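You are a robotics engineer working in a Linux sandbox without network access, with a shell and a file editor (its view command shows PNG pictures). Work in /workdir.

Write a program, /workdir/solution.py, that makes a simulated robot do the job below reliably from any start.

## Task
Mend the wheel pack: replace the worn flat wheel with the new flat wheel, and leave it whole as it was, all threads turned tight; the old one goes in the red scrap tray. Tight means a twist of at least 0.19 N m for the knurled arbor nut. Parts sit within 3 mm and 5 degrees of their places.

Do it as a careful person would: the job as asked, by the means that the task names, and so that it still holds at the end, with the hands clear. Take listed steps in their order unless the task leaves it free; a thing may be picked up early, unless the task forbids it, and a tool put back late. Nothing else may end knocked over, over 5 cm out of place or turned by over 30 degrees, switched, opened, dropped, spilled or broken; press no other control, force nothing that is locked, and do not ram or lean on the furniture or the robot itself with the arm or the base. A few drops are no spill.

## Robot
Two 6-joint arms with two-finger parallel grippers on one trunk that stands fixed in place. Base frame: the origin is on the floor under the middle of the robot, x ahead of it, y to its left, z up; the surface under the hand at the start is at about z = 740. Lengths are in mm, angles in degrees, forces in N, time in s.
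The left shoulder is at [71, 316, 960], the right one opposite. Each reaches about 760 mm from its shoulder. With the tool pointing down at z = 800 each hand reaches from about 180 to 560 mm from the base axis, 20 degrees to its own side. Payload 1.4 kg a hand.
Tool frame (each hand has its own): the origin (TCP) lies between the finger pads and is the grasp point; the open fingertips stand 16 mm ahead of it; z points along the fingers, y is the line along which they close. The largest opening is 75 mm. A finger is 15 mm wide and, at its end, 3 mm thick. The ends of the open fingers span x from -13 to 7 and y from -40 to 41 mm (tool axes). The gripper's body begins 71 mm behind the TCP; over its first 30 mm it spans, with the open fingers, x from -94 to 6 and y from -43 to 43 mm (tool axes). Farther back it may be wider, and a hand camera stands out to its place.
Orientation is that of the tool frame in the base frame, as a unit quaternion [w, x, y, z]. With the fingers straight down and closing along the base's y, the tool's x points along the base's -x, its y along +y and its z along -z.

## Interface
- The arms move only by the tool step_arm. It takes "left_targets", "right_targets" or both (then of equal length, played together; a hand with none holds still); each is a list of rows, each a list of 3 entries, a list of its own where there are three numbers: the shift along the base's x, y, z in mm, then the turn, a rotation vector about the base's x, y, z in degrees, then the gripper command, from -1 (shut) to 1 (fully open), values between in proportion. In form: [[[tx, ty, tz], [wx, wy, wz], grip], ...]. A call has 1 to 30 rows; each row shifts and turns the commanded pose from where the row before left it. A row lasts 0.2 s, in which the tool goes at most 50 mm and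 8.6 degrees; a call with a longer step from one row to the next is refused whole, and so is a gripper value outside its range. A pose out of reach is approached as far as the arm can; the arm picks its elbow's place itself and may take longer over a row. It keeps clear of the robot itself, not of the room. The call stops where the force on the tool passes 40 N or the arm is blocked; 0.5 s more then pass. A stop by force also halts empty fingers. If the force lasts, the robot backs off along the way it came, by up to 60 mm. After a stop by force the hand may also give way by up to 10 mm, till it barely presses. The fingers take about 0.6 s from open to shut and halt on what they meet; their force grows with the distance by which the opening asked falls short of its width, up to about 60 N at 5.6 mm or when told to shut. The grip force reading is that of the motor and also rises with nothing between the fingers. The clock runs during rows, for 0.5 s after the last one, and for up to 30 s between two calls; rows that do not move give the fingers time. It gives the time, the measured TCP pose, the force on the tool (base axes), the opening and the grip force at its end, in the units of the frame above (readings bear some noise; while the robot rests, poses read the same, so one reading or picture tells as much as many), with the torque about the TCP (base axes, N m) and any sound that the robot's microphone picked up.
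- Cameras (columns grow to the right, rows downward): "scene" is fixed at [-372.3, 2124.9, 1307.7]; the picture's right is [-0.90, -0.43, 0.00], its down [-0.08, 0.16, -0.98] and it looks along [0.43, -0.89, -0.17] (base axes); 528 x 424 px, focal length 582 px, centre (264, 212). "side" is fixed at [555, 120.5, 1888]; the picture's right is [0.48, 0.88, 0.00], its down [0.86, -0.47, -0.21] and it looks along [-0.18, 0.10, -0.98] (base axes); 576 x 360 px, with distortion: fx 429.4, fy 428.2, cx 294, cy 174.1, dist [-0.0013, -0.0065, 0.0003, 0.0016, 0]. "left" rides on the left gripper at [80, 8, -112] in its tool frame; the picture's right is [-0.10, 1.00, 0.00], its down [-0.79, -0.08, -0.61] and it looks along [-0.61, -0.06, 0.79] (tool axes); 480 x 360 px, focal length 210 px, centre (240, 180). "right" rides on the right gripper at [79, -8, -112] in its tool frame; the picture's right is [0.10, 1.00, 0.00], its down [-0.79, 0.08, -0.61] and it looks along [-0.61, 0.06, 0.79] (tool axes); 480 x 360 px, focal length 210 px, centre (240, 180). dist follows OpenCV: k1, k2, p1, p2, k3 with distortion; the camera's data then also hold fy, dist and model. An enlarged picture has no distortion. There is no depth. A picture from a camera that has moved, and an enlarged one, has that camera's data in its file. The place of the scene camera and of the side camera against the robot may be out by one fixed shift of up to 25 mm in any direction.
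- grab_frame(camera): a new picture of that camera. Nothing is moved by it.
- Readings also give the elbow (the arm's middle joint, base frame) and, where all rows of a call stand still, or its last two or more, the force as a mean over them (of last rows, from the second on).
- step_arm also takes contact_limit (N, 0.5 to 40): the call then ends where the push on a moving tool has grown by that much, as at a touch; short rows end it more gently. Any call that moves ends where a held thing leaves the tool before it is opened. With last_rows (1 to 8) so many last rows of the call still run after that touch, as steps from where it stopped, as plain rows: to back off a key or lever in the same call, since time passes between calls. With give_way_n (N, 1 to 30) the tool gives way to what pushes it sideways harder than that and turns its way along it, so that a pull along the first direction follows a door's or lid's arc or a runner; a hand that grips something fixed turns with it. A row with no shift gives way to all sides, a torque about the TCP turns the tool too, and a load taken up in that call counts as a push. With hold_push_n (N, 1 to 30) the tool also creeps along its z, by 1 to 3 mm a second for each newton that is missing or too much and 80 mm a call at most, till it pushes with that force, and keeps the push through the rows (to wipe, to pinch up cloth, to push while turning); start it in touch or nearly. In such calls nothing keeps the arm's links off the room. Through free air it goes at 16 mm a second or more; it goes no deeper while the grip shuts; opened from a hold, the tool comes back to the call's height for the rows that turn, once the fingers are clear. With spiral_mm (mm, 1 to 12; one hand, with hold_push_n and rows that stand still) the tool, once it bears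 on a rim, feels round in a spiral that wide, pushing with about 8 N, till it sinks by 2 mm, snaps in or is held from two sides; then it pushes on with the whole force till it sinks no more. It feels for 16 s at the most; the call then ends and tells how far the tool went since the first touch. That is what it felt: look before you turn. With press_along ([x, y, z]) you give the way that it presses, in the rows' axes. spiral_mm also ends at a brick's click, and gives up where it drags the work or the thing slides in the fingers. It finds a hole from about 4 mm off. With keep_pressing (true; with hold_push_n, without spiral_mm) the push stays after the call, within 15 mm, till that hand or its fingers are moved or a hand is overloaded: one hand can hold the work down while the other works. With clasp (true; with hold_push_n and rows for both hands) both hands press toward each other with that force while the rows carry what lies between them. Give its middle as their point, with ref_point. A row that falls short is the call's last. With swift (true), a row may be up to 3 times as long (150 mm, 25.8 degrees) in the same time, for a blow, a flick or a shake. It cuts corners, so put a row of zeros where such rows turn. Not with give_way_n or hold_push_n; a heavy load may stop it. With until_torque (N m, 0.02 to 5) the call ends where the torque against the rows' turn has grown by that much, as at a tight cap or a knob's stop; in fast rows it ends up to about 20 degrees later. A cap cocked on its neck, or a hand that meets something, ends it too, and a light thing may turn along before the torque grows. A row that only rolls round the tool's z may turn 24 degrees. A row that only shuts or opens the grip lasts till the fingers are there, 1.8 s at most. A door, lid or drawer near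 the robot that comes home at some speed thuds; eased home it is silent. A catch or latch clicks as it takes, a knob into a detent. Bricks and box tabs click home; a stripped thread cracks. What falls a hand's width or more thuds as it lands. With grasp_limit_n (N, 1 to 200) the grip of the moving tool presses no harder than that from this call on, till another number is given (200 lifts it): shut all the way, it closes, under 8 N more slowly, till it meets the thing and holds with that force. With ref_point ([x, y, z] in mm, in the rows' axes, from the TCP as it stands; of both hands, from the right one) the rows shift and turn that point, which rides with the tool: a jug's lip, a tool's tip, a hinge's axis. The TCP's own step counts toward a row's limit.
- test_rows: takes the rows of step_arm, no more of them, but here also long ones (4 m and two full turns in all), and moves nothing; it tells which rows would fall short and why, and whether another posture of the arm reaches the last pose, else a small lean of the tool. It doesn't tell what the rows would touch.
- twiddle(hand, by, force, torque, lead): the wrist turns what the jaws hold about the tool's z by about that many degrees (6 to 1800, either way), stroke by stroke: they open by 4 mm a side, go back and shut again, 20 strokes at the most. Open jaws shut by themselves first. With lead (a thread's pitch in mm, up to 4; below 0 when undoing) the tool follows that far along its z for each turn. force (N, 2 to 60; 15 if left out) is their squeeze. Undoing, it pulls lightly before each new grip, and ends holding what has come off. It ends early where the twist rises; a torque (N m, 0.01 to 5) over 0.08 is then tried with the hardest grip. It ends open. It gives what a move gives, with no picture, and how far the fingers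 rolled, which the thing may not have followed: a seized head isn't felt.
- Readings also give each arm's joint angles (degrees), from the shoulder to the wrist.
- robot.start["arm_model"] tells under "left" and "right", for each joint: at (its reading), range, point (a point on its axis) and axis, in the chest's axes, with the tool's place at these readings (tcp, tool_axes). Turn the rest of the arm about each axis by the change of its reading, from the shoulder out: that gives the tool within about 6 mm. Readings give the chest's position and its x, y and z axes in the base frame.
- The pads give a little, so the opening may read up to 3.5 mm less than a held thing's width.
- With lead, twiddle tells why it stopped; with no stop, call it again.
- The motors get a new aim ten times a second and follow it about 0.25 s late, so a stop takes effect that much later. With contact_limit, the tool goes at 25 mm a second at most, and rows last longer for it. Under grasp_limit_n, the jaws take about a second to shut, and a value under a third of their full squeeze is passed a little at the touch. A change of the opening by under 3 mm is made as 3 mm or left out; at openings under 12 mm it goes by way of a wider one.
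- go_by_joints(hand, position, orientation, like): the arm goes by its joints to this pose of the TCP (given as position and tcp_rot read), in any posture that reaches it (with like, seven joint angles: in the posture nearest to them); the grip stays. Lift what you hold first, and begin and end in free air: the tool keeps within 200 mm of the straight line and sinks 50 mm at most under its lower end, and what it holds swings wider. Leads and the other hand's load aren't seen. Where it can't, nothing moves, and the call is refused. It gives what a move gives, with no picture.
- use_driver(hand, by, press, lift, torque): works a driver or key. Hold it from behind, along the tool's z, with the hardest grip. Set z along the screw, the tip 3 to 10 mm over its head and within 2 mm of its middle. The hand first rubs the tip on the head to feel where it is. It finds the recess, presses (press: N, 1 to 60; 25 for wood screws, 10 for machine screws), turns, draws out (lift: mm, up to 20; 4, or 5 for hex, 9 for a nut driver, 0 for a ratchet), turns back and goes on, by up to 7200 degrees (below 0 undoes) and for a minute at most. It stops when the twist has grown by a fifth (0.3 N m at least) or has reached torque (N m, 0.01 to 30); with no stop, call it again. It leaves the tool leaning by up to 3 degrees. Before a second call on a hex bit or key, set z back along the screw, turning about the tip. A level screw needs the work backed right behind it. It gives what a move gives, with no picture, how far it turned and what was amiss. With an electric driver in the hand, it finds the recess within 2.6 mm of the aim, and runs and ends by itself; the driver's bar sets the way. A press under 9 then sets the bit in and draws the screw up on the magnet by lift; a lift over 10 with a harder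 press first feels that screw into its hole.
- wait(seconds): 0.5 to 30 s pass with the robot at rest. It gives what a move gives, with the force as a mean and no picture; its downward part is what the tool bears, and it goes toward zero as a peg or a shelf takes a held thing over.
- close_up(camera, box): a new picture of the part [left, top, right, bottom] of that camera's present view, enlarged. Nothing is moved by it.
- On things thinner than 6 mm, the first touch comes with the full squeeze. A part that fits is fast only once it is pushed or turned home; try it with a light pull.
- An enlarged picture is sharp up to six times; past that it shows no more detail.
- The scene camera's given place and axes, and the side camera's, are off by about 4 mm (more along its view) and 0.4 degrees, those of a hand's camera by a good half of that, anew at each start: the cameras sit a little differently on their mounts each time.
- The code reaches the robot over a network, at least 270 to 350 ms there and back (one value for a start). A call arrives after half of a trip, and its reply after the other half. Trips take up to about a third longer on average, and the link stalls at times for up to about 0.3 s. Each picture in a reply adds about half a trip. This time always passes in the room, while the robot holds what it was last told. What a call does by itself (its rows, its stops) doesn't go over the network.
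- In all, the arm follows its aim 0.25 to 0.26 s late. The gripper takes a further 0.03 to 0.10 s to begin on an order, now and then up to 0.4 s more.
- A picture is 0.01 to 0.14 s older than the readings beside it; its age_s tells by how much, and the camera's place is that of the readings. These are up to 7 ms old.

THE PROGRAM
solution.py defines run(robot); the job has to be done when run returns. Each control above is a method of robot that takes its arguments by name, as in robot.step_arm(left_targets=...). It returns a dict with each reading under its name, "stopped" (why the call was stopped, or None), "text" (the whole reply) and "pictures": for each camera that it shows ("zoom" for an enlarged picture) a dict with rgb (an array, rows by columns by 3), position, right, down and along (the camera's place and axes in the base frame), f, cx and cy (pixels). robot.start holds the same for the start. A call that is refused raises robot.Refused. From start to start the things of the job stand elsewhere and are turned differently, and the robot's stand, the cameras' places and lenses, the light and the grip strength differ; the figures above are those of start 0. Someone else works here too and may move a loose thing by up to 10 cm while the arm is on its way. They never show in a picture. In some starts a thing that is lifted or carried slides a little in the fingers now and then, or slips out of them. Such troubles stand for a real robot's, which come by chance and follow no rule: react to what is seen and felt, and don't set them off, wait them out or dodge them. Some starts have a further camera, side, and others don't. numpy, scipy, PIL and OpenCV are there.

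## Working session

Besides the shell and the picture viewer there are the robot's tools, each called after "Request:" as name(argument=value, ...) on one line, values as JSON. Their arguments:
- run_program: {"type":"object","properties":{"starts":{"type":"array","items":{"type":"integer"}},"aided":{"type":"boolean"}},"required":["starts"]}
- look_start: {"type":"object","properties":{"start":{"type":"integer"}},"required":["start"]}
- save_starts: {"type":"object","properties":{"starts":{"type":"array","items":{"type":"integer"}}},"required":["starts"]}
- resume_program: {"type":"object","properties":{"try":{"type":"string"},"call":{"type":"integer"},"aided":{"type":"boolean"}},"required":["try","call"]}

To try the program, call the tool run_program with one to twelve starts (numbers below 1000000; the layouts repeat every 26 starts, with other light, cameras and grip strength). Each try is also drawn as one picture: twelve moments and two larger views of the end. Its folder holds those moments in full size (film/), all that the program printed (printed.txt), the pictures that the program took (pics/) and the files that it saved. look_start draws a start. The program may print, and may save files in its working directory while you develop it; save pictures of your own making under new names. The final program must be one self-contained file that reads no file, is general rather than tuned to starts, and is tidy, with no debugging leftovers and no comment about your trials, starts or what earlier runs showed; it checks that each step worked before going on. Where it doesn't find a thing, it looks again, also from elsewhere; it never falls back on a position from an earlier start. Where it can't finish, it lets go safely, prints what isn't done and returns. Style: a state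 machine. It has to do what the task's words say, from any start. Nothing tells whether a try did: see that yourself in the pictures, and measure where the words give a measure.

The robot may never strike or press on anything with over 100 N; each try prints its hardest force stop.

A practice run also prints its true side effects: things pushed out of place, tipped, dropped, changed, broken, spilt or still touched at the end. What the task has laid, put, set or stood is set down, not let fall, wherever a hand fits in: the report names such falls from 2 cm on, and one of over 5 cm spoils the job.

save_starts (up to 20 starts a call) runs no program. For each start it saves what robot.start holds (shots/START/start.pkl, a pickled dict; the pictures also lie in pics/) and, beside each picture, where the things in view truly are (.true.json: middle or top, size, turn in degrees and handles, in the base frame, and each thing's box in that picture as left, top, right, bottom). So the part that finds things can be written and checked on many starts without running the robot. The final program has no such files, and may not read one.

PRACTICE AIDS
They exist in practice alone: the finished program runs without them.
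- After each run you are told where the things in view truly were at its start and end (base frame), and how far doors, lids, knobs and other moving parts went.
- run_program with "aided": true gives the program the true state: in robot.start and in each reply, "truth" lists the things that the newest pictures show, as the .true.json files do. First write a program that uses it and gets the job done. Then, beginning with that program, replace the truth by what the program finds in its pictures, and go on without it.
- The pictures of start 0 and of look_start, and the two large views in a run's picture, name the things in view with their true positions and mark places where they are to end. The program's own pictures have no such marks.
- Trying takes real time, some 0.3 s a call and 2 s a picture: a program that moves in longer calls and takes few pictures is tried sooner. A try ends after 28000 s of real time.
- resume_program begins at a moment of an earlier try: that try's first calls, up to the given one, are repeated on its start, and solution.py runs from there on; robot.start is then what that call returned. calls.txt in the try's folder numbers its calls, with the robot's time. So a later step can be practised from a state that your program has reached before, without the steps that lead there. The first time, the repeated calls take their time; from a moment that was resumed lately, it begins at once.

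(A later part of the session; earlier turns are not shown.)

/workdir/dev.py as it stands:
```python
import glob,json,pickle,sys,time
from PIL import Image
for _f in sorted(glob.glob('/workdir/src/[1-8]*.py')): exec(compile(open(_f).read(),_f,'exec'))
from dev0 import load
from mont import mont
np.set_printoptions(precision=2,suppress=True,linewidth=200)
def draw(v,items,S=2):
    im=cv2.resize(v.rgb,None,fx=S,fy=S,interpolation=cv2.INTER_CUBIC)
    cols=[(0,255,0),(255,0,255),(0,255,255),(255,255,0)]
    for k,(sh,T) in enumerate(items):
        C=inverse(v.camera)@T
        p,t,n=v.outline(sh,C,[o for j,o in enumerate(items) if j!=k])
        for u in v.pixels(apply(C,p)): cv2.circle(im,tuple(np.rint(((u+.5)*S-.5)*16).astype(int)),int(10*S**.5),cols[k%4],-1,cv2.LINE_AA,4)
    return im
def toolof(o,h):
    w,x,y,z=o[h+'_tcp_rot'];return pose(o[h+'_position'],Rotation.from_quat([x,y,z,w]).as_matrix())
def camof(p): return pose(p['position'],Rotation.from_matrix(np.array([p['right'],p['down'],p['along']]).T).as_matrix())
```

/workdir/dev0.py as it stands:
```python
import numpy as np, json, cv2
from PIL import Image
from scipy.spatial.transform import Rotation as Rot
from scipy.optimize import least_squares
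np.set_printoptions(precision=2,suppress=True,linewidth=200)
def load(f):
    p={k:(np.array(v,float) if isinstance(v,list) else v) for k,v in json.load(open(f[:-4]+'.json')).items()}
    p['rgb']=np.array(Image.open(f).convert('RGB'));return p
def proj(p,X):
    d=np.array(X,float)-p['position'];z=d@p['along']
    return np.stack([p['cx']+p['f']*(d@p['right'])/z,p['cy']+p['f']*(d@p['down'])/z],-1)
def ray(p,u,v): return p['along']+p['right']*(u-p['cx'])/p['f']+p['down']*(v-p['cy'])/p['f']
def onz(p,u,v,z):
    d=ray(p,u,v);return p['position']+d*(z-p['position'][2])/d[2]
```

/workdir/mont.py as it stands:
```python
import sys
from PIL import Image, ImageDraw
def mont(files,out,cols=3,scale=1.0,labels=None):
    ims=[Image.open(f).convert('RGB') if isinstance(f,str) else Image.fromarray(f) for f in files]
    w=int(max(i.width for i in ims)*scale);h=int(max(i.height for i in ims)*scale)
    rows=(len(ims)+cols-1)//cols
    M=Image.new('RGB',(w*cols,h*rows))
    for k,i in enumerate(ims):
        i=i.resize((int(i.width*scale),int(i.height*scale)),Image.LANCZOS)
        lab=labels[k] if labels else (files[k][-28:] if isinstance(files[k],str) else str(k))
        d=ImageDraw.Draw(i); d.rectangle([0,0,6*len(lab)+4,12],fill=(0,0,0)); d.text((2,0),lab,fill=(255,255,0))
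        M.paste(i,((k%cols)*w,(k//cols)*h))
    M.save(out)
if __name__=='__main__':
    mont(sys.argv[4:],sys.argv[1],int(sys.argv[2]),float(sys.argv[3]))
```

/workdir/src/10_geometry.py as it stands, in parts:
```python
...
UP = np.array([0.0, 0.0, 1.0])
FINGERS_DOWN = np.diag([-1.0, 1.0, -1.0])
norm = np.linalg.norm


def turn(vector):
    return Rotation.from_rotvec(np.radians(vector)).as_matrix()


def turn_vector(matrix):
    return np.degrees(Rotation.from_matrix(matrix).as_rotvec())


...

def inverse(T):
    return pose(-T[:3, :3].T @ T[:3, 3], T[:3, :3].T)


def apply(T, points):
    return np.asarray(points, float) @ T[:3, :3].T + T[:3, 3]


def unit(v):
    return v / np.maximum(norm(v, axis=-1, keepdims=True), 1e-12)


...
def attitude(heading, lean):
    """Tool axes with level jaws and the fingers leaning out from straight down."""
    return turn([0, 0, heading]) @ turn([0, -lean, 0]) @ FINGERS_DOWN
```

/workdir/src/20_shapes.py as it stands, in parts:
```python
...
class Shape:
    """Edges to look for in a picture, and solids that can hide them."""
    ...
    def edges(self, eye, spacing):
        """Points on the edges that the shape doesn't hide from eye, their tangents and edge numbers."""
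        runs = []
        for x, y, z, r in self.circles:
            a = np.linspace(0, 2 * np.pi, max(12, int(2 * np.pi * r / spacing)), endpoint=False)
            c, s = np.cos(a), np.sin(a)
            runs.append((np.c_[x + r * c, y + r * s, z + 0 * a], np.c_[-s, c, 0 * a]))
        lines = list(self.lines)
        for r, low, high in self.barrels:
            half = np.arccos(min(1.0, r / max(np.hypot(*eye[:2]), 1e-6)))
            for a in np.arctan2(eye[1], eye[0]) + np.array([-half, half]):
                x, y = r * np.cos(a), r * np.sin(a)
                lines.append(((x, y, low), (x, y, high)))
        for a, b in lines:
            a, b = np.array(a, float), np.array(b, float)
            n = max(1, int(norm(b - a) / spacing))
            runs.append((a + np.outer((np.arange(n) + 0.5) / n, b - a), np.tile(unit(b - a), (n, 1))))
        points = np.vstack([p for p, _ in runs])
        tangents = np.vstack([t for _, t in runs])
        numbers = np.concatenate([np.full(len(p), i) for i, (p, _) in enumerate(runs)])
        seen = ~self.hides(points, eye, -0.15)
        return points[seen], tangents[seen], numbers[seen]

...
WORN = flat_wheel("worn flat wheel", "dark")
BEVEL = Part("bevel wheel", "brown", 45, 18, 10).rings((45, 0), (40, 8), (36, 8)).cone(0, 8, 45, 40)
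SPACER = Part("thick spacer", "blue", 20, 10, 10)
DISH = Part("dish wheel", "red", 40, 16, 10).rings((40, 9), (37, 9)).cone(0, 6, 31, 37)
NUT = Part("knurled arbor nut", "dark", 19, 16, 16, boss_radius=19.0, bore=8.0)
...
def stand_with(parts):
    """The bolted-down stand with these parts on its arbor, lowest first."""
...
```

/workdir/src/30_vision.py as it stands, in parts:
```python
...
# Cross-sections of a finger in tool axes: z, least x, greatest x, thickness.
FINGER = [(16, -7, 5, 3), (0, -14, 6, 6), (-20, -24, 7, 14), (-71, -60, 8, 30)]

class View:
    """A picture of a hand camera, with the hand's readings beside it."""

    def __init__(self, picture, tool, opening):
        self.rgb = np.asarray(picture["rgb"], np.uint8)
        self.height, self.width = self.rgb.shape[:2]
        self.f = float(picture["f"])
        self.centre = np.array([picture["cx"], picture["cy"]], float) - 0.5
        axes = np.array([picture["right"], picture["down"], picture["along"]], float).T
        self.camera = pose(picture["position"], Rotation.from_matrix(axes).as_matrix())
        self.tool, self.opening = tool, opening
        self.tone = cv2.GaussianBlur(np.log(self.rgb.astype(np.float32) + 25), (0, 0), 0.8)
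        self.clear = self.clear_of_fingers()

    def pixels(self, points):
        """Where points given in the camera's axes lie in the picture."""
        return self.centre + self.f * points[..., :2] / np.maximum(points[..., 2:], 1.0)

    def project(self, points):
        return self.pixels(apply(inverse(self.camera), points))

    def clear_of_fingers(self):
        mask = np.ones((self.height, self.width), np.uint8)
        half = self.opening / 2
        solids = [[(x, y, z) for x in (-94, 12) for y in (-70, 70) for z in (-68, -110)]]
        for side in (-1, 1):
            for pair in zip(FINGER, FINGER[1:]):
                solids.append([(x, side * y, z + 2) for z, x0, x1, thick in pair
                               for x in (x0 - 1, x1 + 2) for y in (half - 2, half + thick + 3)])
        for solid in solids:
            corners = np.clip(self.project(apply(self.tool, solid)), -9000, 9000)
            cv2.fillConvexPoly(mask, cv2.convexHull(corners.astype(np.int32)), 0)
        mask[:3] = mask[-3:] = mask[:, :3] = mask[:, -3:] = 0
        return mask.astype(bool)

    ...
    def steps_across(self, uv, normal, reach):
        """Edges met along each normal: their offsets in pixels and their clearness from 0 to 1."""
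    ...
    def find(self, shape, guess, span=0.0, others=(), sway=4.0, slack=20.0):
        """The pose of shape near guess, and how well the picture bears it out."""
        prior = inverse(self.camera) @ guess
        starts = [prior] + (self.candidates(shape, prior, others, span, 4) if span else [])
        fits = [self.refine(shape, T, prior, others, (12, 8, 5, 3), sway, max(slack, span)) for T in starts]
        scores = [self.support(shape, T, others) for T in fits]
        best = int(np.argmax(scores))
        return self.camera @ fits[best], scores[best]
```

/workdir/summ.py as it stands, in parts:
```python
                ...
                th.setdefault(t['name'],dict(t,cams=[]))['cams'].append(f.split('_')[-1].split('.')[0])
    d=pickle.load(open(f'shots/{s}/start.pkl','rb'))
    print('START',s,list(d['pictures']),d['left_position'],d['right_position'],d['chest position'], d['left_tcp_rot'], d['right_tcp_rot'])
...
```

View /workdir/v/a.png

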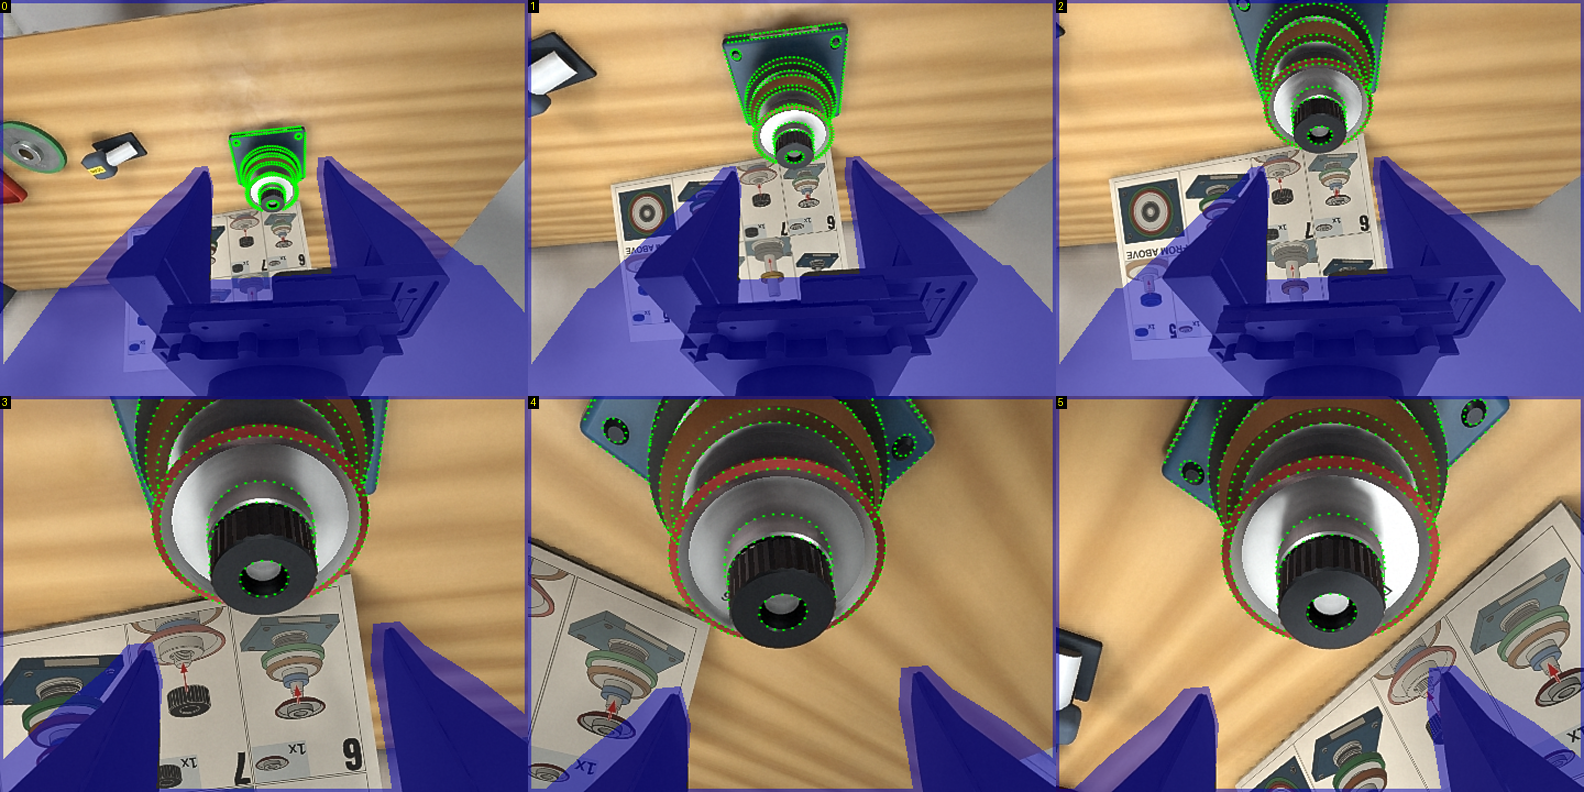

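```bash
cd /workdir; sed -i 's/seen = ~self.hides(points, eye, -0.15)/seen = ~self.hides(points, eye, -0.4)/' src/20_shapes.py
cat > src/40_hand.py <<'E'
# --------------------------------------------------------------------------
# One arm with its gripper and camera.
# --------------------------------------------------------------------------

FULL_OPENING = 75.0


class Hand:
    """Poses here are the readings corrected by what the hand's camera last showed."""

    def __init__(self, robot, side):
        self.robot, self.side = robot, side
        self.shift, self.twist = np.zeros(3), np.eye(3)
        self.jaws = FULL_OPENING
        self.note(robot.start)
        picture = robot.start["pictures"][side]
        self.lens = View(picture, self.read, self.opening)
        self.mount = inverse(self.read) @ self.lens.camera

    def note(self, reply):
        self.reply = reply
        w, x, y, z = reply[self.side + "_tcp_rot"]
        self.read = pose(reply[self.side + "_position"], Rotation.from_quat([x, y, z, w]).as_matrix())
        self.opening = reply[self.side + "_grip_width"]
        self.force = np.array(reply[self.side + "_contact_force"], float)
        self.torque = np.array(reply[self.side + "_torque"], float)
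        self.joints = np.array(reply[self.side + "_joint angles"], float)
        return reply["stopped"]

    @property
    def pose(self):
        return pose(self.read[:3, 3] + self.shift, self.twist @ self.read[:3, :3])

    def trim(self, seen, known):
        """Corrects the readings so that a thing seen at one pose lies at its known one."""
        true = known @ inverse(seen) @ self.pose
        self.shift, self.twist = true[:3, 3] - self.read[:3, 3], true[:3, :3] @ self.read[:3, :3].T

    def row(self, shift=(0, 0, 0), rotation=(0, 0, 0)):
        return [[float(s) for s in shift], [float(r) for r in rotation], 2 * self.jaws / FULL_OPENING - 1]

    def send(self, rows, **options):
        for first in range(0, len(rows), 30):
            stopped = self.note(self.robot.step_arm(**{self.side + "_targets": rows[first:first + 30]}, **options))
            if stopped:
                return stopped
        return None

    def move(self, *goals, step=30.0, swing=8.0, rest=0, **options):
        """Goes through the goals on straight lines. Gives the reason if the move was stopped."""
        rows, here = [], self.pose
        for goal in goals:
            shift = goal[:3, 3] - here[:3, 3]
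            rotation = self.twist.T @ turn_vector(goal[:3, :3] @ here[:3, :3].T)
            n = int(max(1, np.ceil(norm(shift) / step), np.ceil(norm(rotation) / swing)))
            rows += [self.row(shift / n, rotation / n)] * n
            here = goal
        return self.send(rows + [self.row()] * rest, **options)

    def set_jaws(self, opening, **options):
        self.jaws = float(opening)
        return self.send([self.row()] * 2, **options)

    def look(self, points=None):
        """A picture, enlarged round these points if any are given."""
        if points is None:
            picture = self.robot.grab_frame(camera=self.side)["pictures"][self.side]
        else:
            size = np.array([self.lens.width, self.lens.height])
            uv = np.clip(self.lens.pixels(apply(inverse(self.pose @ self.mount), points)), 0, size)
            half = size / 2 * np.clip((np.ptp(uv, axis=0) / size).max(), 1 / 6, 1)
            middle = np.clip((uv.min(0) + uv.max(0)) / 2, half, size - half)
            box = [int(round(c)) for c in np.r_[middle - half, middle + half]]
            picture = self.robot.close_up(camera=self.side, box=box)["pictures"]["zoom"]
        return View(picture, self.pose, self.opening, self.pose @ self.mount)


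E
python3 - <<'E'
import re
f='/workdir/src/30_vision.py';s=open(f).read()
s=s.replace("def __init__(self, picture, tool, opening):","def __init__(self, picture, tool, opening, camera=None):")
s=s.replace('''self.camera = pose(picture["position"], Rotation.from_matrix(axes).as_matrix())''','''self.camera = pose(picture["position"], Rotation.from_matrix(axes).as_matrix()) if camera is None else camera''')
open(f,'w').write(s)
E
cat > devtail.py <<'E'
# ---- development recorder
import pickle as _pk, time as _time
np.set_printoptions(precision=2,suppress=True,linewidth=200)
class _Rec:
    def __init__(s,r): s.r=r; s.start=r.start; s.Refused=r.Refused; s.n=0; s.truth=r.start.get('truth')
    def __getattr__(s,k):
        def f(**a):
            o=getattr(s.r,k)(**a); s.n+=1
            if o.get('truth'): s.truth=o['truth']
            if 'time' in o:
                h='right' if 'right_targets' in a or a.get('hand')=='right' else 'left'
                rows=a.get(h+'_targets',[])
                tot=(np.sum([r[0] for r in rows],0).round(1),np.sum([r[1] for r in rows],0).round(1)) if rows else ('','')
                ex=[l for l in o['text'].split('\n') if not l.startswith(('time','left_','right_','chest','left joints','right joints'))]
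                print(f'#{s.n} {k[:4]} {h[0]} n{len(rows)}',*tot,{x:y for x,y in a.items() if 'targets' not in x} or '','->',o[h+'_position'],'F',o[h+'_contact_force'],'T',o[h+'_torque'],'w',o[h+'_grip_width'],o[h+'_finger_force'],o['stopped'] or '',ex or '')
            return o
        return f
_REC=[None]
_find0=View.find
_LOG=open('finds.pkl','wb')
def _find(self,shape,guess,*a,**k):
    T,s=_find0(self,shape,guess,*a,**k)
    n=_REC[0].n
    print(f'  @{n} find {getattr(shape,"name","stand")} s={s:.2f} at',T[:3,3],'d',T[:3,3]-guess[:3,3],'rot',turn_vector(T[:3,:3]@guess[:3,:3].T))
    _pk.dump(dict(n=n,png=cv2.imencode('.png',self.rgb)[1],f=self.f,centre=self.centre,camera=self.camera,tool=self.tool,opening=self.opening,shape=shape.__dict__,guess=guess,T=T,s=s,a=a,k={x:([(o.__dict__,w) for o,w in y] if x=='others' else y) for x,y in k.items()},truth=_REC[0].truth),_LOG);_LOG.flush()
    return T,s
View.find=_find
def _cu(robot,cam,X,r):
    p=robot.start['pictures'][cam] if cam in robot.start['pictures'] else robot.grab_frame(camera=cam)['pictures'][cam]
    d=np.array(X,float)-p['position'];z=d@p['along']
    uv=np.array([p['cx']+p['f']*(d@p['right'])/z,p['cy']+p['f']*(d@p['down'])/z]); h=r*p['f']/z
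    H,W=p['rgb'].shape[:2]
    return robot.close_up(camera=cam,box=[max(0,int(uv[0]-h*1.25)),max(0,int(uv[1]-h)),min(W,int(uv[0]+h*1.25)),min(H,int(uv[1]+h))])
def _tr(*names):
    for t in _REC[0].truth or []:
        if any(n in t['name'] for n in names) and 'centre' in t: print('    TRUE',t['name'],t['centre'],t['yaw'],t['tilt'],t['foot_top_z'],{k:v for k,v in t.items() if k not in('name','centre','yaw','tilt','foot_top_z','size')} or '')
E
cat > exp1.py <<'E'
def around(T,r,lo,hi):
    a=np.radians(np.arange(0,360,30))
    return apply(T,np.vstack([np.c_[r*np.cos(a),r*np.sin(a),z+0*a] for z in (lo,hi)]))
TIP=np.array([5,0,16.])
def grip_pose(P,heading,lean,ahead=5):
    R=attitude(heading,lean)
    return pose(P-turn([0,0,heading])@[ahead,0,0]-R@TIP,R)
def run(robot):
    robot=_REC[0]=_Rec(robot)
    L=Hand(robot,'left')
    L.move(pose([400,480,900],attitude(0,10)))
    for w in (75,40,10):
        L.set_jaws(w)
        for sd in (-1,1):
            v=L.look(apply(L.pose,[[5,sd*w/2,22],[0,sd*(w/2+10),-15]]))
            _pk.dump((v.rgb,v.f,v.centre,L.mount,L.opening),open(f'fing_{w}_{sd}.pkl','wb'))
    L.jaws=56
    S=pose([553,315,740]);st=stand_with([WORN,BEVEL,SPACER,DISH,NUT])
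    L.move(pose([420,400,950],attitude(0,18)),pose([520,315,920],attitude(0,18)))
    T,s=L.look(around(S,70,0,125)).find(st,S,30);L.trim(T,S)
    st0=stand_with([WORN,BEVEL,SPACER,DISH])
    L.move(grip_pose(apply(S,[0,0,135]),-60,18))
    N=S@pose([0,0,109])
    def see():
        nonlocal N
        v=L.look(np.vstack([around(S,65,0,50),around(S,30,100,140)]))
        T,s=v.find(st0,S,6,others=[(NUT,N)])
        M,s=v.find(NUT,T@inverse(S)@N,3)
        L.trim(T,S);N=S@inverse(T)@M
        print('   nut',N[:3,3],N[:3,2],'in tool',apply(inverse(L.pose)@N,[0,0,16]),'trim',L.shift,turn_vector(L.twist));_tr('nut')
    see()
    for k in range(14):
        for j in range(2):
            L.move(grip_pose(apply(N,[0,0,4]),-60,18),step=10)
            see()
        L.set_jaws(0,grasp_limit_n=30)
        if k==0: see();_cu(robot,'scene',[553,315,860],50)
        L.move(*[grip_pose(apply(N,[0,0,4+.5*(h+60)/120]),h,18) for h in np.linspace(-60,60,17)[1:]])
        see()
        if k==0: _cu(robot,'scene',[553,315,860],50)
        L.set_jaws(56)
        L.move(*[grip_pose(apply(N,[0,0,4]),h,18) for h in np.linspace(60,-60,17)[1:]])
E
cat src/[1-8]*.py devtail.py exp1.py > solution.py
```

```text
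(no output)
```

Request:
run_program(starts=[4], aided=true)

```text
start 4: the program crashed; ended at 193 s after 116 calls; force stops 4, the hardest at 50 N; side effects: none; picture: runs/005_start4/film.png
truly, at the start (base frame, mm): new flat wheel middle [484.0, -94.0, 750.0], turned -114.0 degrees; bevel wheel middle [553.0, 315.0, 814.0], turned -90.0 degrees; thick spacer middle [553.0, 315.0, 828.0], turned -90.0 degrees; dish wheel middle [553.0, 315.0, 841.0], turned -90.0 degrees; knurled arbor nut middle [553.0, 315.0, 857.0], turned -90.0 degrees; worn flat wheel middle [553.0, 315.0, 794.0], turned -90.0 degrees; red scrap tray top [513.0, -255.0, 744.0], turned -90.0 degrees; desk code reader middle [503.0, 55.0, 769.0], turned -80.0 degrees; red scrap tray middle [513.0, -255.0, 751.0], turned -90.0 degrees
truly, at the end (base frame, mm): new flat wheel middle [484.0, -94.0, 750.0], turned -114.0 degrees; bevel wheel middle [553.0, 315.0, 814.0], turned -102.0 degrees; thick spacer middle [553.0, 315.0, 828.0], turned -105.0 degrees; dish wheel middle [553.0, 315.0, 841.0], turned -76.0 degrees; knurled arbor nut middle [553.0, 315.0, 862.0], turned 26.0 degrees; worn flat wheel middle [553.0, 315.0, 794.0], turned -102.0 degrees; red scrap tray top [513.0, -255.0, 744.0], turned -90.0 degrees; wheel pack leaflet middle [792.0, 173.0, 873.0], turned -84.0 degrees; desk code reader middle [503.0, 55.0, 769.0], turned -80.0 degrees; red scrap tray middle [513.0, -255.0, 751.0], turned -90.0 degrees
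.0 4.6 stopped in row 2 (left hand): the held thing left the tool; the commanded pose is now the measured one ['stops so far: 3, the hardest at 50 N', 'stopped in row 2 (left hand): the held thing left the tool; the commanded pose is now the measured one']
#113 step l n30 [ 740.5   19.1 -511.1] [ 0.5 -0.  -0.4]  -> [605.8, 308.6, 880.9] F [-7.1, -0.7, 29.3] T [0.19, 1.02, 0.1] w 0.0 5.2  ["left hand out of reach, approached as far as the arm can: row 1 (row 1: the arm can't take that pose from this posture; short by 19.0 mm and 0.0 degrees)", 'stops so far: 3, the hardest at 50 N']
#114 step l n30 [ 740.5   19.1 -511.1] [ 0.5 -0.  -0.4]  -> [600.4, 308.2, 872.8] F [5.2, 0.1, -2.0] T [0.02, 0.07, -0.02] w 0.0 5.0 stopped in row 2 (left hand): the force on the tool passed its limit at 40 N (the readings are from after the stop); the commanded pose is now the measured one ["left hand out of reach, approached as far as the arm can: row 1 (row 1: the arm can't take that pose from this posture; short by 26.0 mm and 0.0 degrees)", 'stops so far: 4, the hardest at 50 N', 'stopped in row 2 (left hand): the force on the tool passed its limit at 40 N (the readings are from after the stop); the commanded pose is now the measured one']
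  @115 find stand s=0.00 at [ 5709456.23   147091.27 -3934659.56] d [ 5708903.23   146776.27 -3935399.56] rot [-0.  0.  0.]
  @115 find knurled arbor nut s=0.00 at [ 1.02e+10  2.61e+08 -7.00e+09] d [ 1.01e+10  2.60e+08 -6.97e+09] rot [ 0.  0. -0.]
   nut [ 2.11e+12  5.43e+10 -1.45e+12] [-1.05e+10 -2.69e+08  7.22e+09] in tool [-4.78e+15  1.73e+15  4.92e+15] trim [-1.19e+09 -3.06e+07  8.21e+08] [3.68 7.49 3.13]
    TRUE knurled arbor nut [553.0, 315.0, 862.0] 26.0 0 [854.0, 870.0] 
#116 step l n2 [0. 0. 0.] [0. 0. 0.]  -> [604.9, 308.2, 878.5] F [-8.9, 0.2, -1.1] T [0.01, -0.06, 0.0] w 56.2 0.1  ['stops so far: 4, the hardest at 50 N']
Traceback (most recent call last):
  File "solution.py", line 499, in run
    L.move(*[grip_pose(apply(N,[0,0,4]),h,18) for h in np.linspace(60,-60,17)[1:]])
    ~~~~~~^^^^^^^^^^^^^^^^^^^^^^^^^^^^^^^^^^^^^^^^^^^^^^^^^^^^^^^^^^^^^^^^^^^^^^^^^
  File "solution.py", line 400, in move
    rows += [self.row(shift / n, rotation / n)] * n
            ~~~~~~~~~~~~~~~~~~~~~~~~~~~~~~~~~~~~^~~
MemoryError
```

```bash
cd /workdir; R=runs/005_start4; sed -n 5,62p $R/printed.txt | cut -c1-170 | sed 's/knurled arbor //'; grep TRUE $R/printed.txt | uniq | cut -c27-; ls $R/pics | grep png | head -24 | tr '\n' ' '
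```

```text
#11 step l n9 [ 121.4 -169.3   19.1] [-0.1 -8.   0.1]  -> [522.4, 311.8, 920.8] F [-6.3, -0.8, -1.1] T [-0.01, -0.03, -0.03] w 56.5 0.0  
  @12 find stand s=0.74 at [565.01 315.83 743.78] d [12.01  0.83  3.78] rot [-0.96 -3.25  0.31]
#13 step l n8 [ 29.9  11.3 -27.3] [  1.   -3.5 -59.5]  -> [551.7, 322.7, 891.5] F [-10.9, -2.0, -2.2] T [0.04, -0.03, 0.07] w 56.5 0.0  
  @14 find stand s=0.72 at [554.47 312.82 740.23] d [ 1.47 -2.18  0.23] rot [-0.37 -0.14 -0.06]
  @14 find nut s=0.86 at [554.58 312.74 848.13] d [ 0.37 -0.78 -1.09] rot [-0.15 -0.08 -0.  ]
   nut [553.37 314.23 847.9 ] [-0.  0.  1.] in tool [ 0.41  0.76 26.78] trim [-3.05 -2.41 -1.92] [ 1.33  3.39 -0.24]
    TRUE nut [553.0, 315.0, 857.0] -90.0 0 [849.0, 865.0] 
#15 step l n3 [  2.1  -1.6 -20.9] [-0.8  0.1 -0.6]  -> [552.2, 320.4, 872.3] F [1.4, -0.1, 1.8] T [0.03, 0.06, 0.03] w 56.5 0.0  
  @16 find stand s=0.69 at [553.41 314.94 739.86] d [ 0.41 -0.06 -0.14] rot [-0.25 -0.09 -0.14]
  @16 find nut s=0.86 at [553.67 314.48 848.01] d [ 0.05 -0.16  0.25] rot [-0.   -0.04  0.  ]
   nut [553.43 314.06 848.15] [-0.  0.  1.] in tool [-2.94  2.23  7.65] trim [-3.27 -2.93 -1.76] [ 1.57  3.48 -0.09]
    TRUE nut [553.0, 315.0, 857.0] -90.0 0 [849.0, 865.0] 
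#17 step l n1 [ 1.9  1.1 -1.6] [ 0.1 -0.3  0. ]  -> [554.3, 320.6, 869.2] F [-8.2, -1.3, -0.5] T [-0.02, -0.02, -0.01] w 56.5 0.1  
  @18 find stand s=0.67 at [552.55 314.69 739.92] d [-0.45 -0.31 -0.08] rot [ 0.14  0.19 -0.04]
  @18 find nut s=0.83 at [553.18 313.78 848.32] d [-0.16  0.28  0.25] rot [-0.03  0.03  0.  ]
   nut [553.26 314.34 848.4 ] [-0.  0.  1.] in tool [-3.29 -0.04  4.33] trim [-3.26 -2.32 -1.7 ] [ 1.44  3.29 -0.06]
    TRUE nut [553.0, 315.0, 857.0] -90.0 0 [849.0, 865.0] 
#19 step l n2 [0. 0. 0.] [0. 0. 0.] {'grasp_limit_n': 30} -> [553.4, 320.7, 869.6] F [4.8, -0.9, 1.5] T [0.09, 0.02, 0.02] w 37.4 30.0  
  @20 find stand s=0.68 at [553.68 316.03 740.86] d [0.68 1.03 0.86] rot [ 0.58 -0.11  0.39]
  @20 find nut s=0.83 at [554.41 313.48 848.4 ] d [ 0.66 -0.8  -0.85] rot [-1.04 -0.69 -0.01]
   nut [553.92 313.53 847.55] [-0.01  0.02  1.  ] in tool [-4.71  1.11  5.23] trim [-3.67 -2.03 -2.59] [ 0.87  3.4  -0.46]
    TRUE nut [553.0, 315.0, 857.0] -90.0 0 [849.0, 865.0] 
#22 step l n16 [ 1.5 -9.5  1.8] [ -6.4   1.7 120.1]  -> [553.1, 311.6, 870.5] F [10.7, 0.5, 0.8] T [-0.27, 0.02, -0.02] w 37.4 29.4  
  @23 find stand s=0.73 at [550.39 314.19 739.99] d [-2.61 -0.81 -0.01] rot [ 0.11  0.35 -0.27]
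  @23 find nut s=0.84 at [551.03 314.36 848.81] d [-0.93  1.84  1.28] rot [1.37 0.07 0.01]
   nut [552.97 315.37 848.83] [-0.01 -0.    1.  ] in tool [-3.69  1.05  4.43] trim [-1.83 -1.   -2.57] [ 0.76  3.04 -0.19]
    TRUE nut [553.0, 315.0, 858.0] 29.0 0 [850.0, 866.0] 
#25 step l n2 [0. 0. 0.] [0. 0. 0.]  -> [556.0, 311.7, 871.3] F [2.6, 0.6, 0.6] T [-0.07, 0.02, -0.01] w 56.2 0.1  
#26 step l n16 [-3.8  9.2  0.9] [   6.3   -1.7 -119.8]  -> [553.7, 320.5, 871.9] F [4.3, -0.1, 1.4] T [0.05, 0.03, 0.05] w 56.2 0.1  
#27 step l n1 [-1.5  0.4  0.3] [ 0.2  0.3 -0.2]  -> [552.0, 320.6, 872.2] F [11.2, 1.9, -0.1] T [-0.01, 0.06, -0.07] w 56.2 0.0  
  @28 find stand s=0.67 at [556.75 314.78 741.07] d [ 3.75 -0.22  1.07] rot [-0.36 -0.38  0.17]
  @28 find nut s=0.82 at [555.94 314.73 849.55] d [-0.06 -1.11 -0.34] rot [-0.75  0.38 -0.02]
   nut [552.91 314.27 848.48] [-0.01  0.01  1.  ] in tool [-5.19  2.58  5.95] trim [-4.71 -1.57 -3.58] [ 1.12  3.42 -0.36]
    TRUE nut [553.0, 315.0, 858.0] 29.0 0 [850.0, 866.0] 
#29 step l n1 [ 3.  -0.2  0.6] [-0.3 -0.7  0.4]  -> [554.3, 320.6, 872.2] F [7.5, 0.6, 1.8] T [0.03, 0.05, -0.02] w 56.2 0.0  
  @30 find stand s=0.67 at [552.02 314.5  739.39] d [-0.98 -0.5  -0.61] rot [-0.26  0.19 -0.14]
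  @30 find nut s=0.85 at [552.34 314.13 847.82] d [ 0.05 -0.14 -0.05] rot [ 0.11 -0.14  0.01]
   nut [552.96 314.13 848.43] [-0.01  0.01  1.  ] in tool [-3.67 -0.04  6.23] trim [-4.17 -1.67 -2.95] [ 1.38  3.24 -0.21]
    TRUE nut [553.0, 315.0, 858.0] 29.0 0 [850.0, 866.0] 
#31 step l n2 [0. 0. 0.] [0. 0. 0.] {'grasp_limit_n': 30} -> [553.3, 320.1, 872.3] F [3.8, 0.6, 2.2] T [-0.05, 0.25, -0.03] w 37.4 30.8  
#32 step l n16 [ 1.2 -8.8  0.3] [ -6.8   2.9 119.6]  -> [553.2, 312.2, 872.9] F [9.7, 0.2, 1.4] T [-0.25, -0.04, -0.1] w 37.4 30.8  
  @33 find stand s=0.72 at [550.17 315.83 739.4 ] d [-2.83  0.83 -0.6 ] rot [0.66 0.17 0.05]
  @33 find nut s=0.82 at [549.78 313.59 849.8 ] d [-0.66 -0.12  1.99] rot [-0.11 -0.13 -0.  ]
   nut [552.29 314.03 850.42] [-0.01  0.01  1.  ] in tool [-1.56  0.94  4.85] trim [-1.72 -1.   -2.31] [ 0.72  3.07 -0.27]
    TRUE nut [553.0, 315.0, 858.0] 148.0 0 [850.0, 866.0] 
#34 step l n2 [0. 0. 0.] [0. 0. 0.]  -> [554.9, 312.0, 873.0] F [2.3, 0.3, 0.2] T [-0.06, 0.04, -0.03] w 56.2 0.1  
#35 step l n16 [-3.5  7.6  0.5] [   7.3   -1.8 -119.7]  -> [552.5, 320.6, 873.4] F [-9.7, -0.6, -1.4] T [0.03, -0.04, 0.08] w 56.2 0.2  
#36 step l n1 [-1.1 -1.   0.1] [ 0.2  0.3 -0.2]  -> [551.7, 319.7, 873.0] F [-11.1, -1.2, 0.1] T [-0.03, -0.04, -0.07] w 56.2 0.1  
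  @37 find stand s=0.67 at [555.51 313.71 740.45] d [ 2.51 -1.29  0.45] rot [-0.63 -0.11 -0.2 ]
  @37 find nut s=0.78 at [554.89 315.   850.08] d [ 0.29  1.05 -0.79] rot [0.56 0.28 0.05]
   nut [552.58 315.09 849.64] [-0.01  0.    1.  ] in tool [-3.75  2.42  6.06] trim [-4.   -1.15 -2.7 ] [ 1.34  3.18 -0.05]
    TRUE nut [553.0, 315.0, 858.0] 148.0 0 [850.0, 866.0] 
#38 step l n1 [2.3 1.  0.1] [-0.6 -0.2 -0. ]  -> [552.8, 321.2, 872.8] F [-5.3, -1.8, -0.9] T [0.05, -0.02, 0.01] w 56.2 0.1  
  @39 find stand s=0.68 at [552.95 316.28 739.18] d [-0.05  1.28 -0.82] rot [-0.02  0.02  0.22]
  @39 find nut s=0.79 at [552.7  316.01 848.58] d [ 0.12 -0.4  -0.23] rot [-0.13 -0.04  0.  ]
   nut [552.7  314.69 849.41] [-0.01  0.    1.  ] in tool [-3.42  1.27  6.9 ] trim [-3.99 -2.46 -1.88] [ 1.37  3.15 -0.27]
    TRUE nut [553.0, 315.0, 858.0] 148.0 0 [850.0, 866.0] 
#40 step l n2 [0. 0. 0.] [0. 0. 0.] {'grasp_limit_n': 30} -> [553.0, 320.8, 871.7] F [-3.3, -2.0, -0.3] T [0.02, -0.03, 0.01] w 37.4 30.6  
 [553.0, 315.0, 857.0] -90.0 0 [849.0, 865.0] 
 [553.0, 315.0, 858.0] 29.0 0 [850.0, 866.0] 
 [553.0, 315.0, 858.0] 148.0 0 [850.0, 866.0] 
 [553.0, 315.0, 859.0] -92.0 0 [851.0, 867.0] 
 [553.0, 315.0, 859.0] 27.0 0 [851.0, 867.0] 
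 [553.0, 315.0, 860.0] 146.0 0 [852.0, 868.0] 
 [553.0, 315.0, 860.0] -95.0 0 [852.0, 868.0] 
 [553.0, 315.0, 861.0] 23.0 0 [853.0, 869.0] 
 [553.0, 315.0, 861.0] 141.0 0 [853.0, 869.0] 
 [553.0, 315.0, 862.0] -102.0 0 [854.0, 870.0] 
 [553.0, 315.0, 862.0] -114.0 0 [854.0, 870.0] 
 [553.0, 315.0, 862.0] 11.0 0 [854.0, 870.0] 
 [553.0, 315.0, 862.0] 26.0 0 [854.0, 870.0] 
000_left.png 000_right.png 000_scene.png 000_side.png 003_zoom.png 004_zoom.png 007_zoom.png 008_zoom.png 010_zoom.png 011_zoom.png 014_zoom.png 016_zoom.png 019_zoom.png 021_zoom.png 023_zoom.png 024_zoom.png 027_zoom.png 028_zoom.png 034_zoom.png 036_zoom.png 040_zoom.png 046_zoom.png 048_zoom.png 052_zoom.png 
```

```bash
cd /workdir; R=runs/005_start4/pics; python3 mont.py v/a.png 4 0.85 $R/{003,004,007,008,023,024,027,028}_zoom.png
```

```text
(no output)
```

View /workdir/v/a.png

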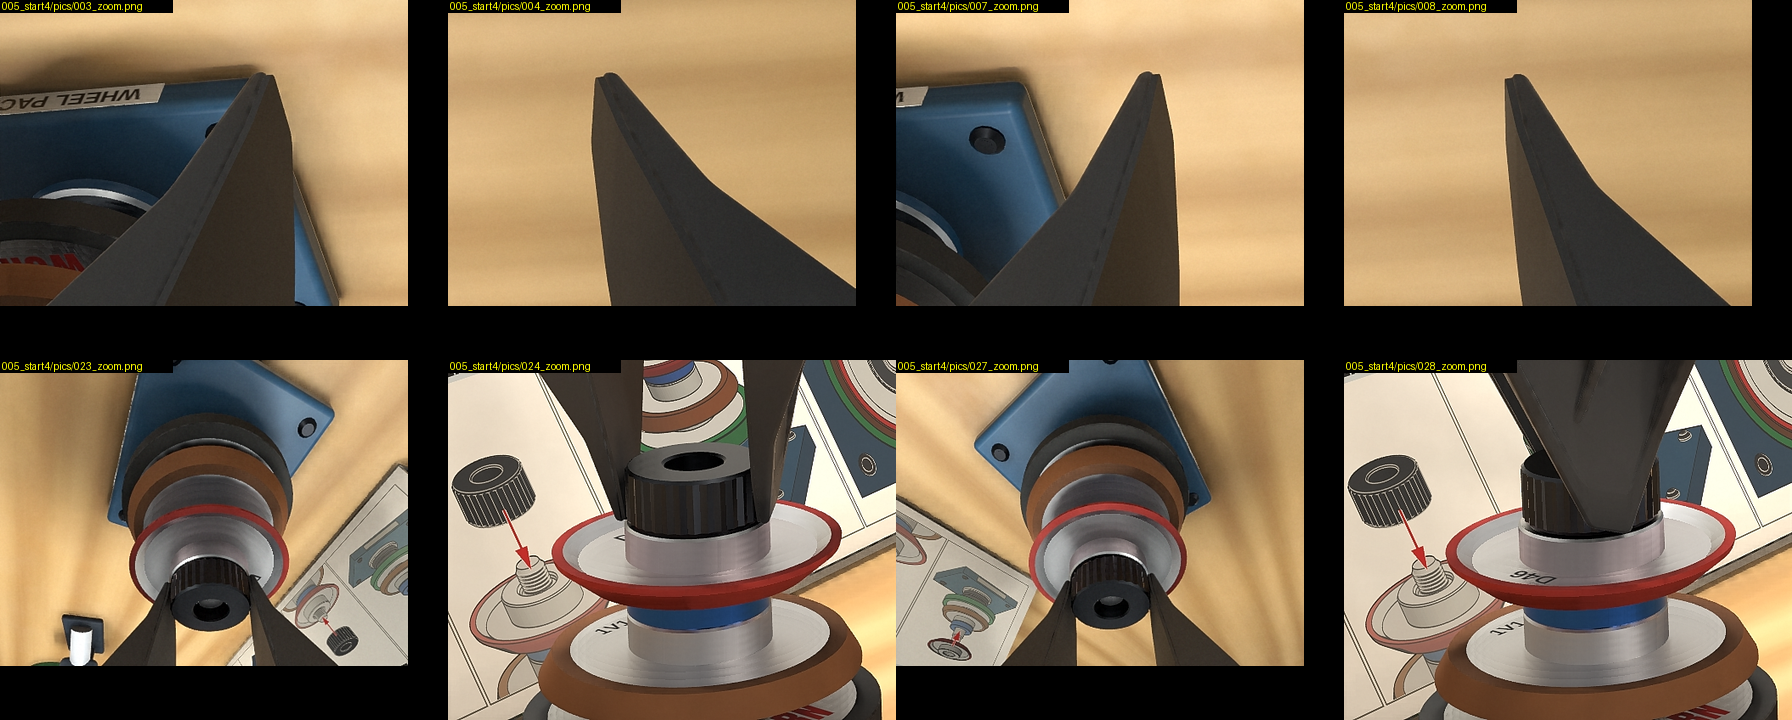

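```bash
cd /workdir; cat > fingfit.py <<'E'
from dev import *
from scipy.optimize import least_squares
V=[]
for w in (75,40,10):
    for sd in (-1,1):
        rgb,f,c,M,op=pickle.load(open(f'runs/005_start4/fing_{w}_{sd}.pkl','rb'))
        v=View(dict(rgb=rgb,f=f,cx=c[0]+.5,cy=c[1]+.5,right=M[:3,0],down=M[:3,1],along=M[:3,2],position=M[:3,3]),np.eye(4),op);v.clear[3:-3,3:-3]=True;V.append((v,sd,op))
# hand-read pixels (montage/0.85): pad corner, back corner, knee, outer tip
pts=[[(273,75),(291,138),(170,195),(253,76)],[(595-448,78),(591-448,145),(710-448,181),(617-448,76)],[(1160-896,74),(1172-896,135),(1070-896,197),(1140-896,75)],[(1505-1344,79),(1506-1344,145),(1596-1344,186),(1527-1344,77)]]
def res(x):
    r=[]
    for (v,sd,op),P in zip(V,pts):
        for k,p in enumerate(P):
            X=x[1+3*k:4+3*k].copy();X[1]=sd*(op/2+X[1])+x[0]
            r+=list(v.project(X)-(np.array(p)+.5)/.85+.5)
    return r
o=least_squares(res,[0,5,0,16,-7,0,16,5,8,-10,5,3,16]);print(o.x[0],o.x[1:].reshape(-1,3),np.abs(o.fun).max(),[a[2] for a in V])
E
python3 fingfit.py
```

```text
1.1482617778540365 [[ 5.1   0.09 17.12]
 [-5.68  0.19 17.36]
 [ 4.57  8.11 -8.75]
 [ 4.84  3.13 17.69]] 5.22606032432742 [74.9, 74.9, 40.0, 40.0, 10.1, 10.1]
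```

```bash
cd /workdir; cat >> fingfit.py <<'E'
def lines(x,sd,op):
    pad=np.array([5,0,16.]);back=np.array([x[3],0,x[4]]);back2=np.array([x[5],0,-10]);tip=np.array([x[6],x[7],15.]);knee=np.array([x[8],x[9],x[10]]);low=np.array([x[11],x[12],-30])
    L=[(pad,back),(back,back2),(tip,knee),(knee,low),(np.array([5,.2,16]),np.array([5,2.8,x[13]]))]
    f=lambda p: np.array([p[0],sd*(op/2+p[1]),p[2]])+x[:3]
    return [(f(a),f(b)) for a,b in L]
x=np.array([.1,1.15,1.1,-5.8,16.2,-17,4.75,3.4,4.5,8.1,-9.9,4.5,19,16.5]);x0=x.copy()
for reach in (40,20,10,5,3):
    obs=[]
    for v,sd,op in V:
        for k,(a,b) in enumerate(lines(x,sd,op)):
            t=np.linspace(.1,.9,14 if k<4 else 5);uv=v.project(a+np.outer(t,b-a));d=unit(v.project(b)-v.project(a));n=np.tile([-d[1],d[0]],(len(t),1))
            off,st=v.steps_across(uv,n,reach);j=st.argmax(1);r=np.arange(len(t));obs.append((uv+n*off[r,j][:,None],n,t,st[r,j]>.8))
    def res(x):
        r=[];i=0
        for v,sd,op in V:
            for a,b in lines(x,sd,op):
                uv,n,t,w=obs[i];i+=1;r+=list(w*np.sum((v.project(a+np.outer(t,b-a))-uv)*n,1))
        return np.r_[r,(x-x0)*.3]
    o=least_squares(res,x,loss='cauchy');x=o.x;print(x,np.sqrt(np.mean(o.fun**2)))
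E
python3 fingfit.py
```

```text
1.1482617778540365 [[ 5.1   0.09 17.12]
 [-5.68  0.19 17.36]
 [ 4.57  8.11 -8.75]
 [ 4.84  3.13 17.69]] 5.22606032432742 [74.9, 74.9, 40.0, 40.0, 10.1, 10.1]
[  0.35   1.19   0.93  -5.85  16.06 -25.54   5.51   2.9    5.81   7.52 -11.79   6.68  13.88  16.99] 2.5266132609702234
[  0.39   1.18   0.93  -5.95  16.07 -28.42   5.44   2.92   5.67   7.55 -11.65   6.24  14.82  16.91] 1.5748806639933512
[  0.39   1.18   0.93  -5.99  16.07 -28.57   5.43   2.92   5.69   7.55 -11.67   6.17  14.92  16.92] 0.9114130646811328
[  0.38   1.18   0.93  -6.01  16.06 -28.64   5.43   2.92   5.69   7.55 -11.68   6.15  14.94  16.92] 0.8059844979955569
[  0.38   1.18   0.93  -6.01  16.06 -28.62   5.43   2.92   5.69   7.55 -11.68   6.15  14.93  16.92] 0.8065322710987329
```

```bash
cd /workdir; python3 - <<'E'
f='/workdir/src/10_geometry.py';s=open(f).read()
s=s.replace('''def inverse(T):
    return pose(-T[:3, :3].T @ T[:3, 3], T[:3, :3].T)


''','''def squared(T):
    """T with its axes made square again."""
    return pose(T[:3, 3], Rotation.from_matrix(T[:3, :3]).as_matrix())


''').replace("norm = np.linalg.norm\n","norm = np.linalg.norm\ninverse = np.linalg.inv\n")
s+='''def shifted(T, shift):
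    return pose(T[:3, 3] + shift, T[:3, :3])


def around(T, radius, low, high):
    """Points on a drum that stands at T."""
    a = np.radians(np.arange(0, 360, 30))
    return apply(T, np.vstack([np.c_[radius * np.cos(a), radius * np.sin(a), z + 0 * a] for z in (low, high)]))


'''
open(f,'w').write(s)
f='/workdir/src/20_shapes.py';s=open(f).read()
s+='''def fingers_at(opening):
    """The outline of both fingers as their camera sees it, in tool axes."""
    corners = [(-28.6, 0, -10), (-6, 0, 16), (5, 0, 16), (5, 2.8, 16.9), (5.4, 2.9, 15), (5.7, 7.55, -11.7), (6.1, 14.9, -30)]
    fingers = Shape()
    for side in (-1, 1):
        chain = [(x, side * (opening / 2 + y), z) for x, y, z in corners]
        fingers.lines += list(zip(chain, chain[1:]))
    return fingers


'''
open(f,'w').write(s)
f='/workdir/src/30_vision.py';s=open(f).read()
s=s.replace("prior = inverse(self.camera) @ guess","prior = squared(inverse(self.camera) @ guess)")
s=s.replace("FINGER = [(16, -7, 5, 3), (0, -14, 6, 6), (-20, -24, 7, 14), (-71, -60, 8, 30)]","FINGER = [(16, -6, 5, 3), (-12, -30, 6, 7.5), (-71, -84, 7, 31)]")
s=s.replace("for x in (x0 - 1, x1 + 2) for y in (half - 2, half + thick + 3)])","for x in (x0 - 1, x1 + 1) for y in (half - 1.5, half + thick + 2)])").replace("(x, side * y, z + 2)","(x, side * y, z + 1.5)")
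open(f,'w').write(s)
f='/workdir/src/40_hand.py';s=open(f).read()
s=s.replace("true = known @ inverse(seen) @ self.pose","true = squared(known @ inverse(seen) @ self.pose)")
s=s.rstrip()+'''

    def find_own_fingers(self):
        """Learns how the camera sits on its mount from where it sees the fingertips."""
        half = self.opening / 2 + 12
        view = self.look(apply(self.pose, [(5, -half, 24), (5, half, 24), (5, -half, -25), (5, half, -25)]))
        view.clear[3:-3, 3:-3] = True
        seen, support = view.find(fingers_at(self.opening), self.pose, span=5, sway=0.2, slack=3)
        if support < 0.6 or norm(seen[:3, 3] - self.pose[:3, 3]) > 12:
            return False
        self.mount = inverse(seen) @ view.camera
        return True


'''
open(f,'w').write(s)
f='devtail.py';s=open(f).read()
s=s.replace("o=getattr(s.r,k)(**a); s.n+=1","t0=_time.time(); o=getattr(s.r,k)(**a); s.n+=1; _TM[k]=_TM.get(k,np.zeros(2))+[1,_time.time()-t0]").replace("_REC=[None]","_REC=[None];_TM={}")
open(f,'w').write(s)
E
python3 - <<'E'
from dev import *
for h in ('left','right'):
    D=[]
    for s in range(26):
        d=pickle.load(open(f'shots/{s}/start.pkl','rb'));T0=toolof(d,h)
        v=View(d['pictures'][h],T0,d[h+'_grip_width']);v.clear[3:-3,3:-3]=True
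        T,sc=v.find(fingers_at(v.opening),T0,8,sway=.2,slack=3);E=inverse(T0)@T
        D.append(np.r_[E[:3,3],turn_vector(E[:3,:3]),sc])
    D=np.array(D);print(h,D.mean(0),D.std(0),np.abs(D).max(0),D[:,-1].min())
E
cat > exp1.py <<'E'
TIP=np.array([5,0,16.])
def grip_pose(P,heading,lean,ahead=5):
    R=attitude(heading,lean)
    return pose(P-turn([0,0,heading])@[ahead,0,0]-R@TIP,R)
def run(robot):
    robot=_REC[0]=_Rec(robot)
    L=Hand(robot,'left')
    L.jaws=54
    L.move(pose([330,400,980],attitude(0,0)))
    print(L.find_own_fingers(),L.mount[:3,3])
    S=pose([553,315,740]);st=stand_with([WORN,BEVEL,SPACER,DISH,NUT])
    L.move(pose([520,315,920],attitude(0,15)))
    T,s=L.look(around(S,70,0,125)).find(st,S,30);L.trim(T,S)
    st0=stand_with([WORN,BEVEL,SPACER,DISH])
    L.move(grip_pose(apply(S,[0,0,135]),-90,14))
    N=S@pose([0,0,109])
    def see():
        nonlocal N
        v=L.look(np.vstack([around(S,65,0,50),around(S,30,100,140)]))
        T,s=v.find(st0,S,6,others=[(NUT,N)])
        M,s=v.find(NUT,T@inverse(S)@N,3)
        L.trim(T,S);N=squared(S@inverse(T)@M)
        print('   nut',N[:3,3],N[:3,2],'in tool',apply(inverse(L.pose)@N,[0,0,16]),'trim',L.shift,turn_vector(L.twist));_tr('nut')
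    see()
    def G(h,dz=0): return grip_pose(np.r_[S[:2,3],N[2,3]+4+dz],h,14)
    L.move(G(-90),step=10)
    for k in range(18):
        see()
        L.move(G(-90),step=10)
        L.set_jaws(0,grasp_limit_n=30)
        L.move(*[G(h,(h+90)/240) for h in np.linspace(-90,90,23)[1:]],swing=8.5)
        if N[2,3]>853:
            see()
            z=N[2,3];P=L.pose
            L.move(shifted(P,UP*4),step=2,rest=2)
            see()
            if N[2,3]>z+2: break
            L.move(P)
        L.set_jaws(54)
        L.move(*[G(h) for h in np.linspace(90,-90,23)[1:]],swing=8.5)
    L.move(shifted(L.pose,UP*20),step=5);_tr('nut')
    _cu(robot,'scene',[553,315,860],50)
    print(_TM)
E
cat src/[1-8]*.py devtail.py exp1.py > solution.py
```

```text
left [ 0.5  -0.17 -2.95 -0.   -0.02 -0.    0.95] [2.13 1.18 2.37 0.03 0.01 0.02 0.01] [5.55 2.41 8.07 0.06 0.04 0.04 0.97] 0.9233237054085663
right [ 0.77 -0.03 -3.46  0.   -0.01 -0.    0.94] [2.13 1.74 2.35 0.03 0.01 0.02 0.03] [4.96 3.24 8.2  0.06 0.04 0.04 0.98] 0.8805087591764834
```

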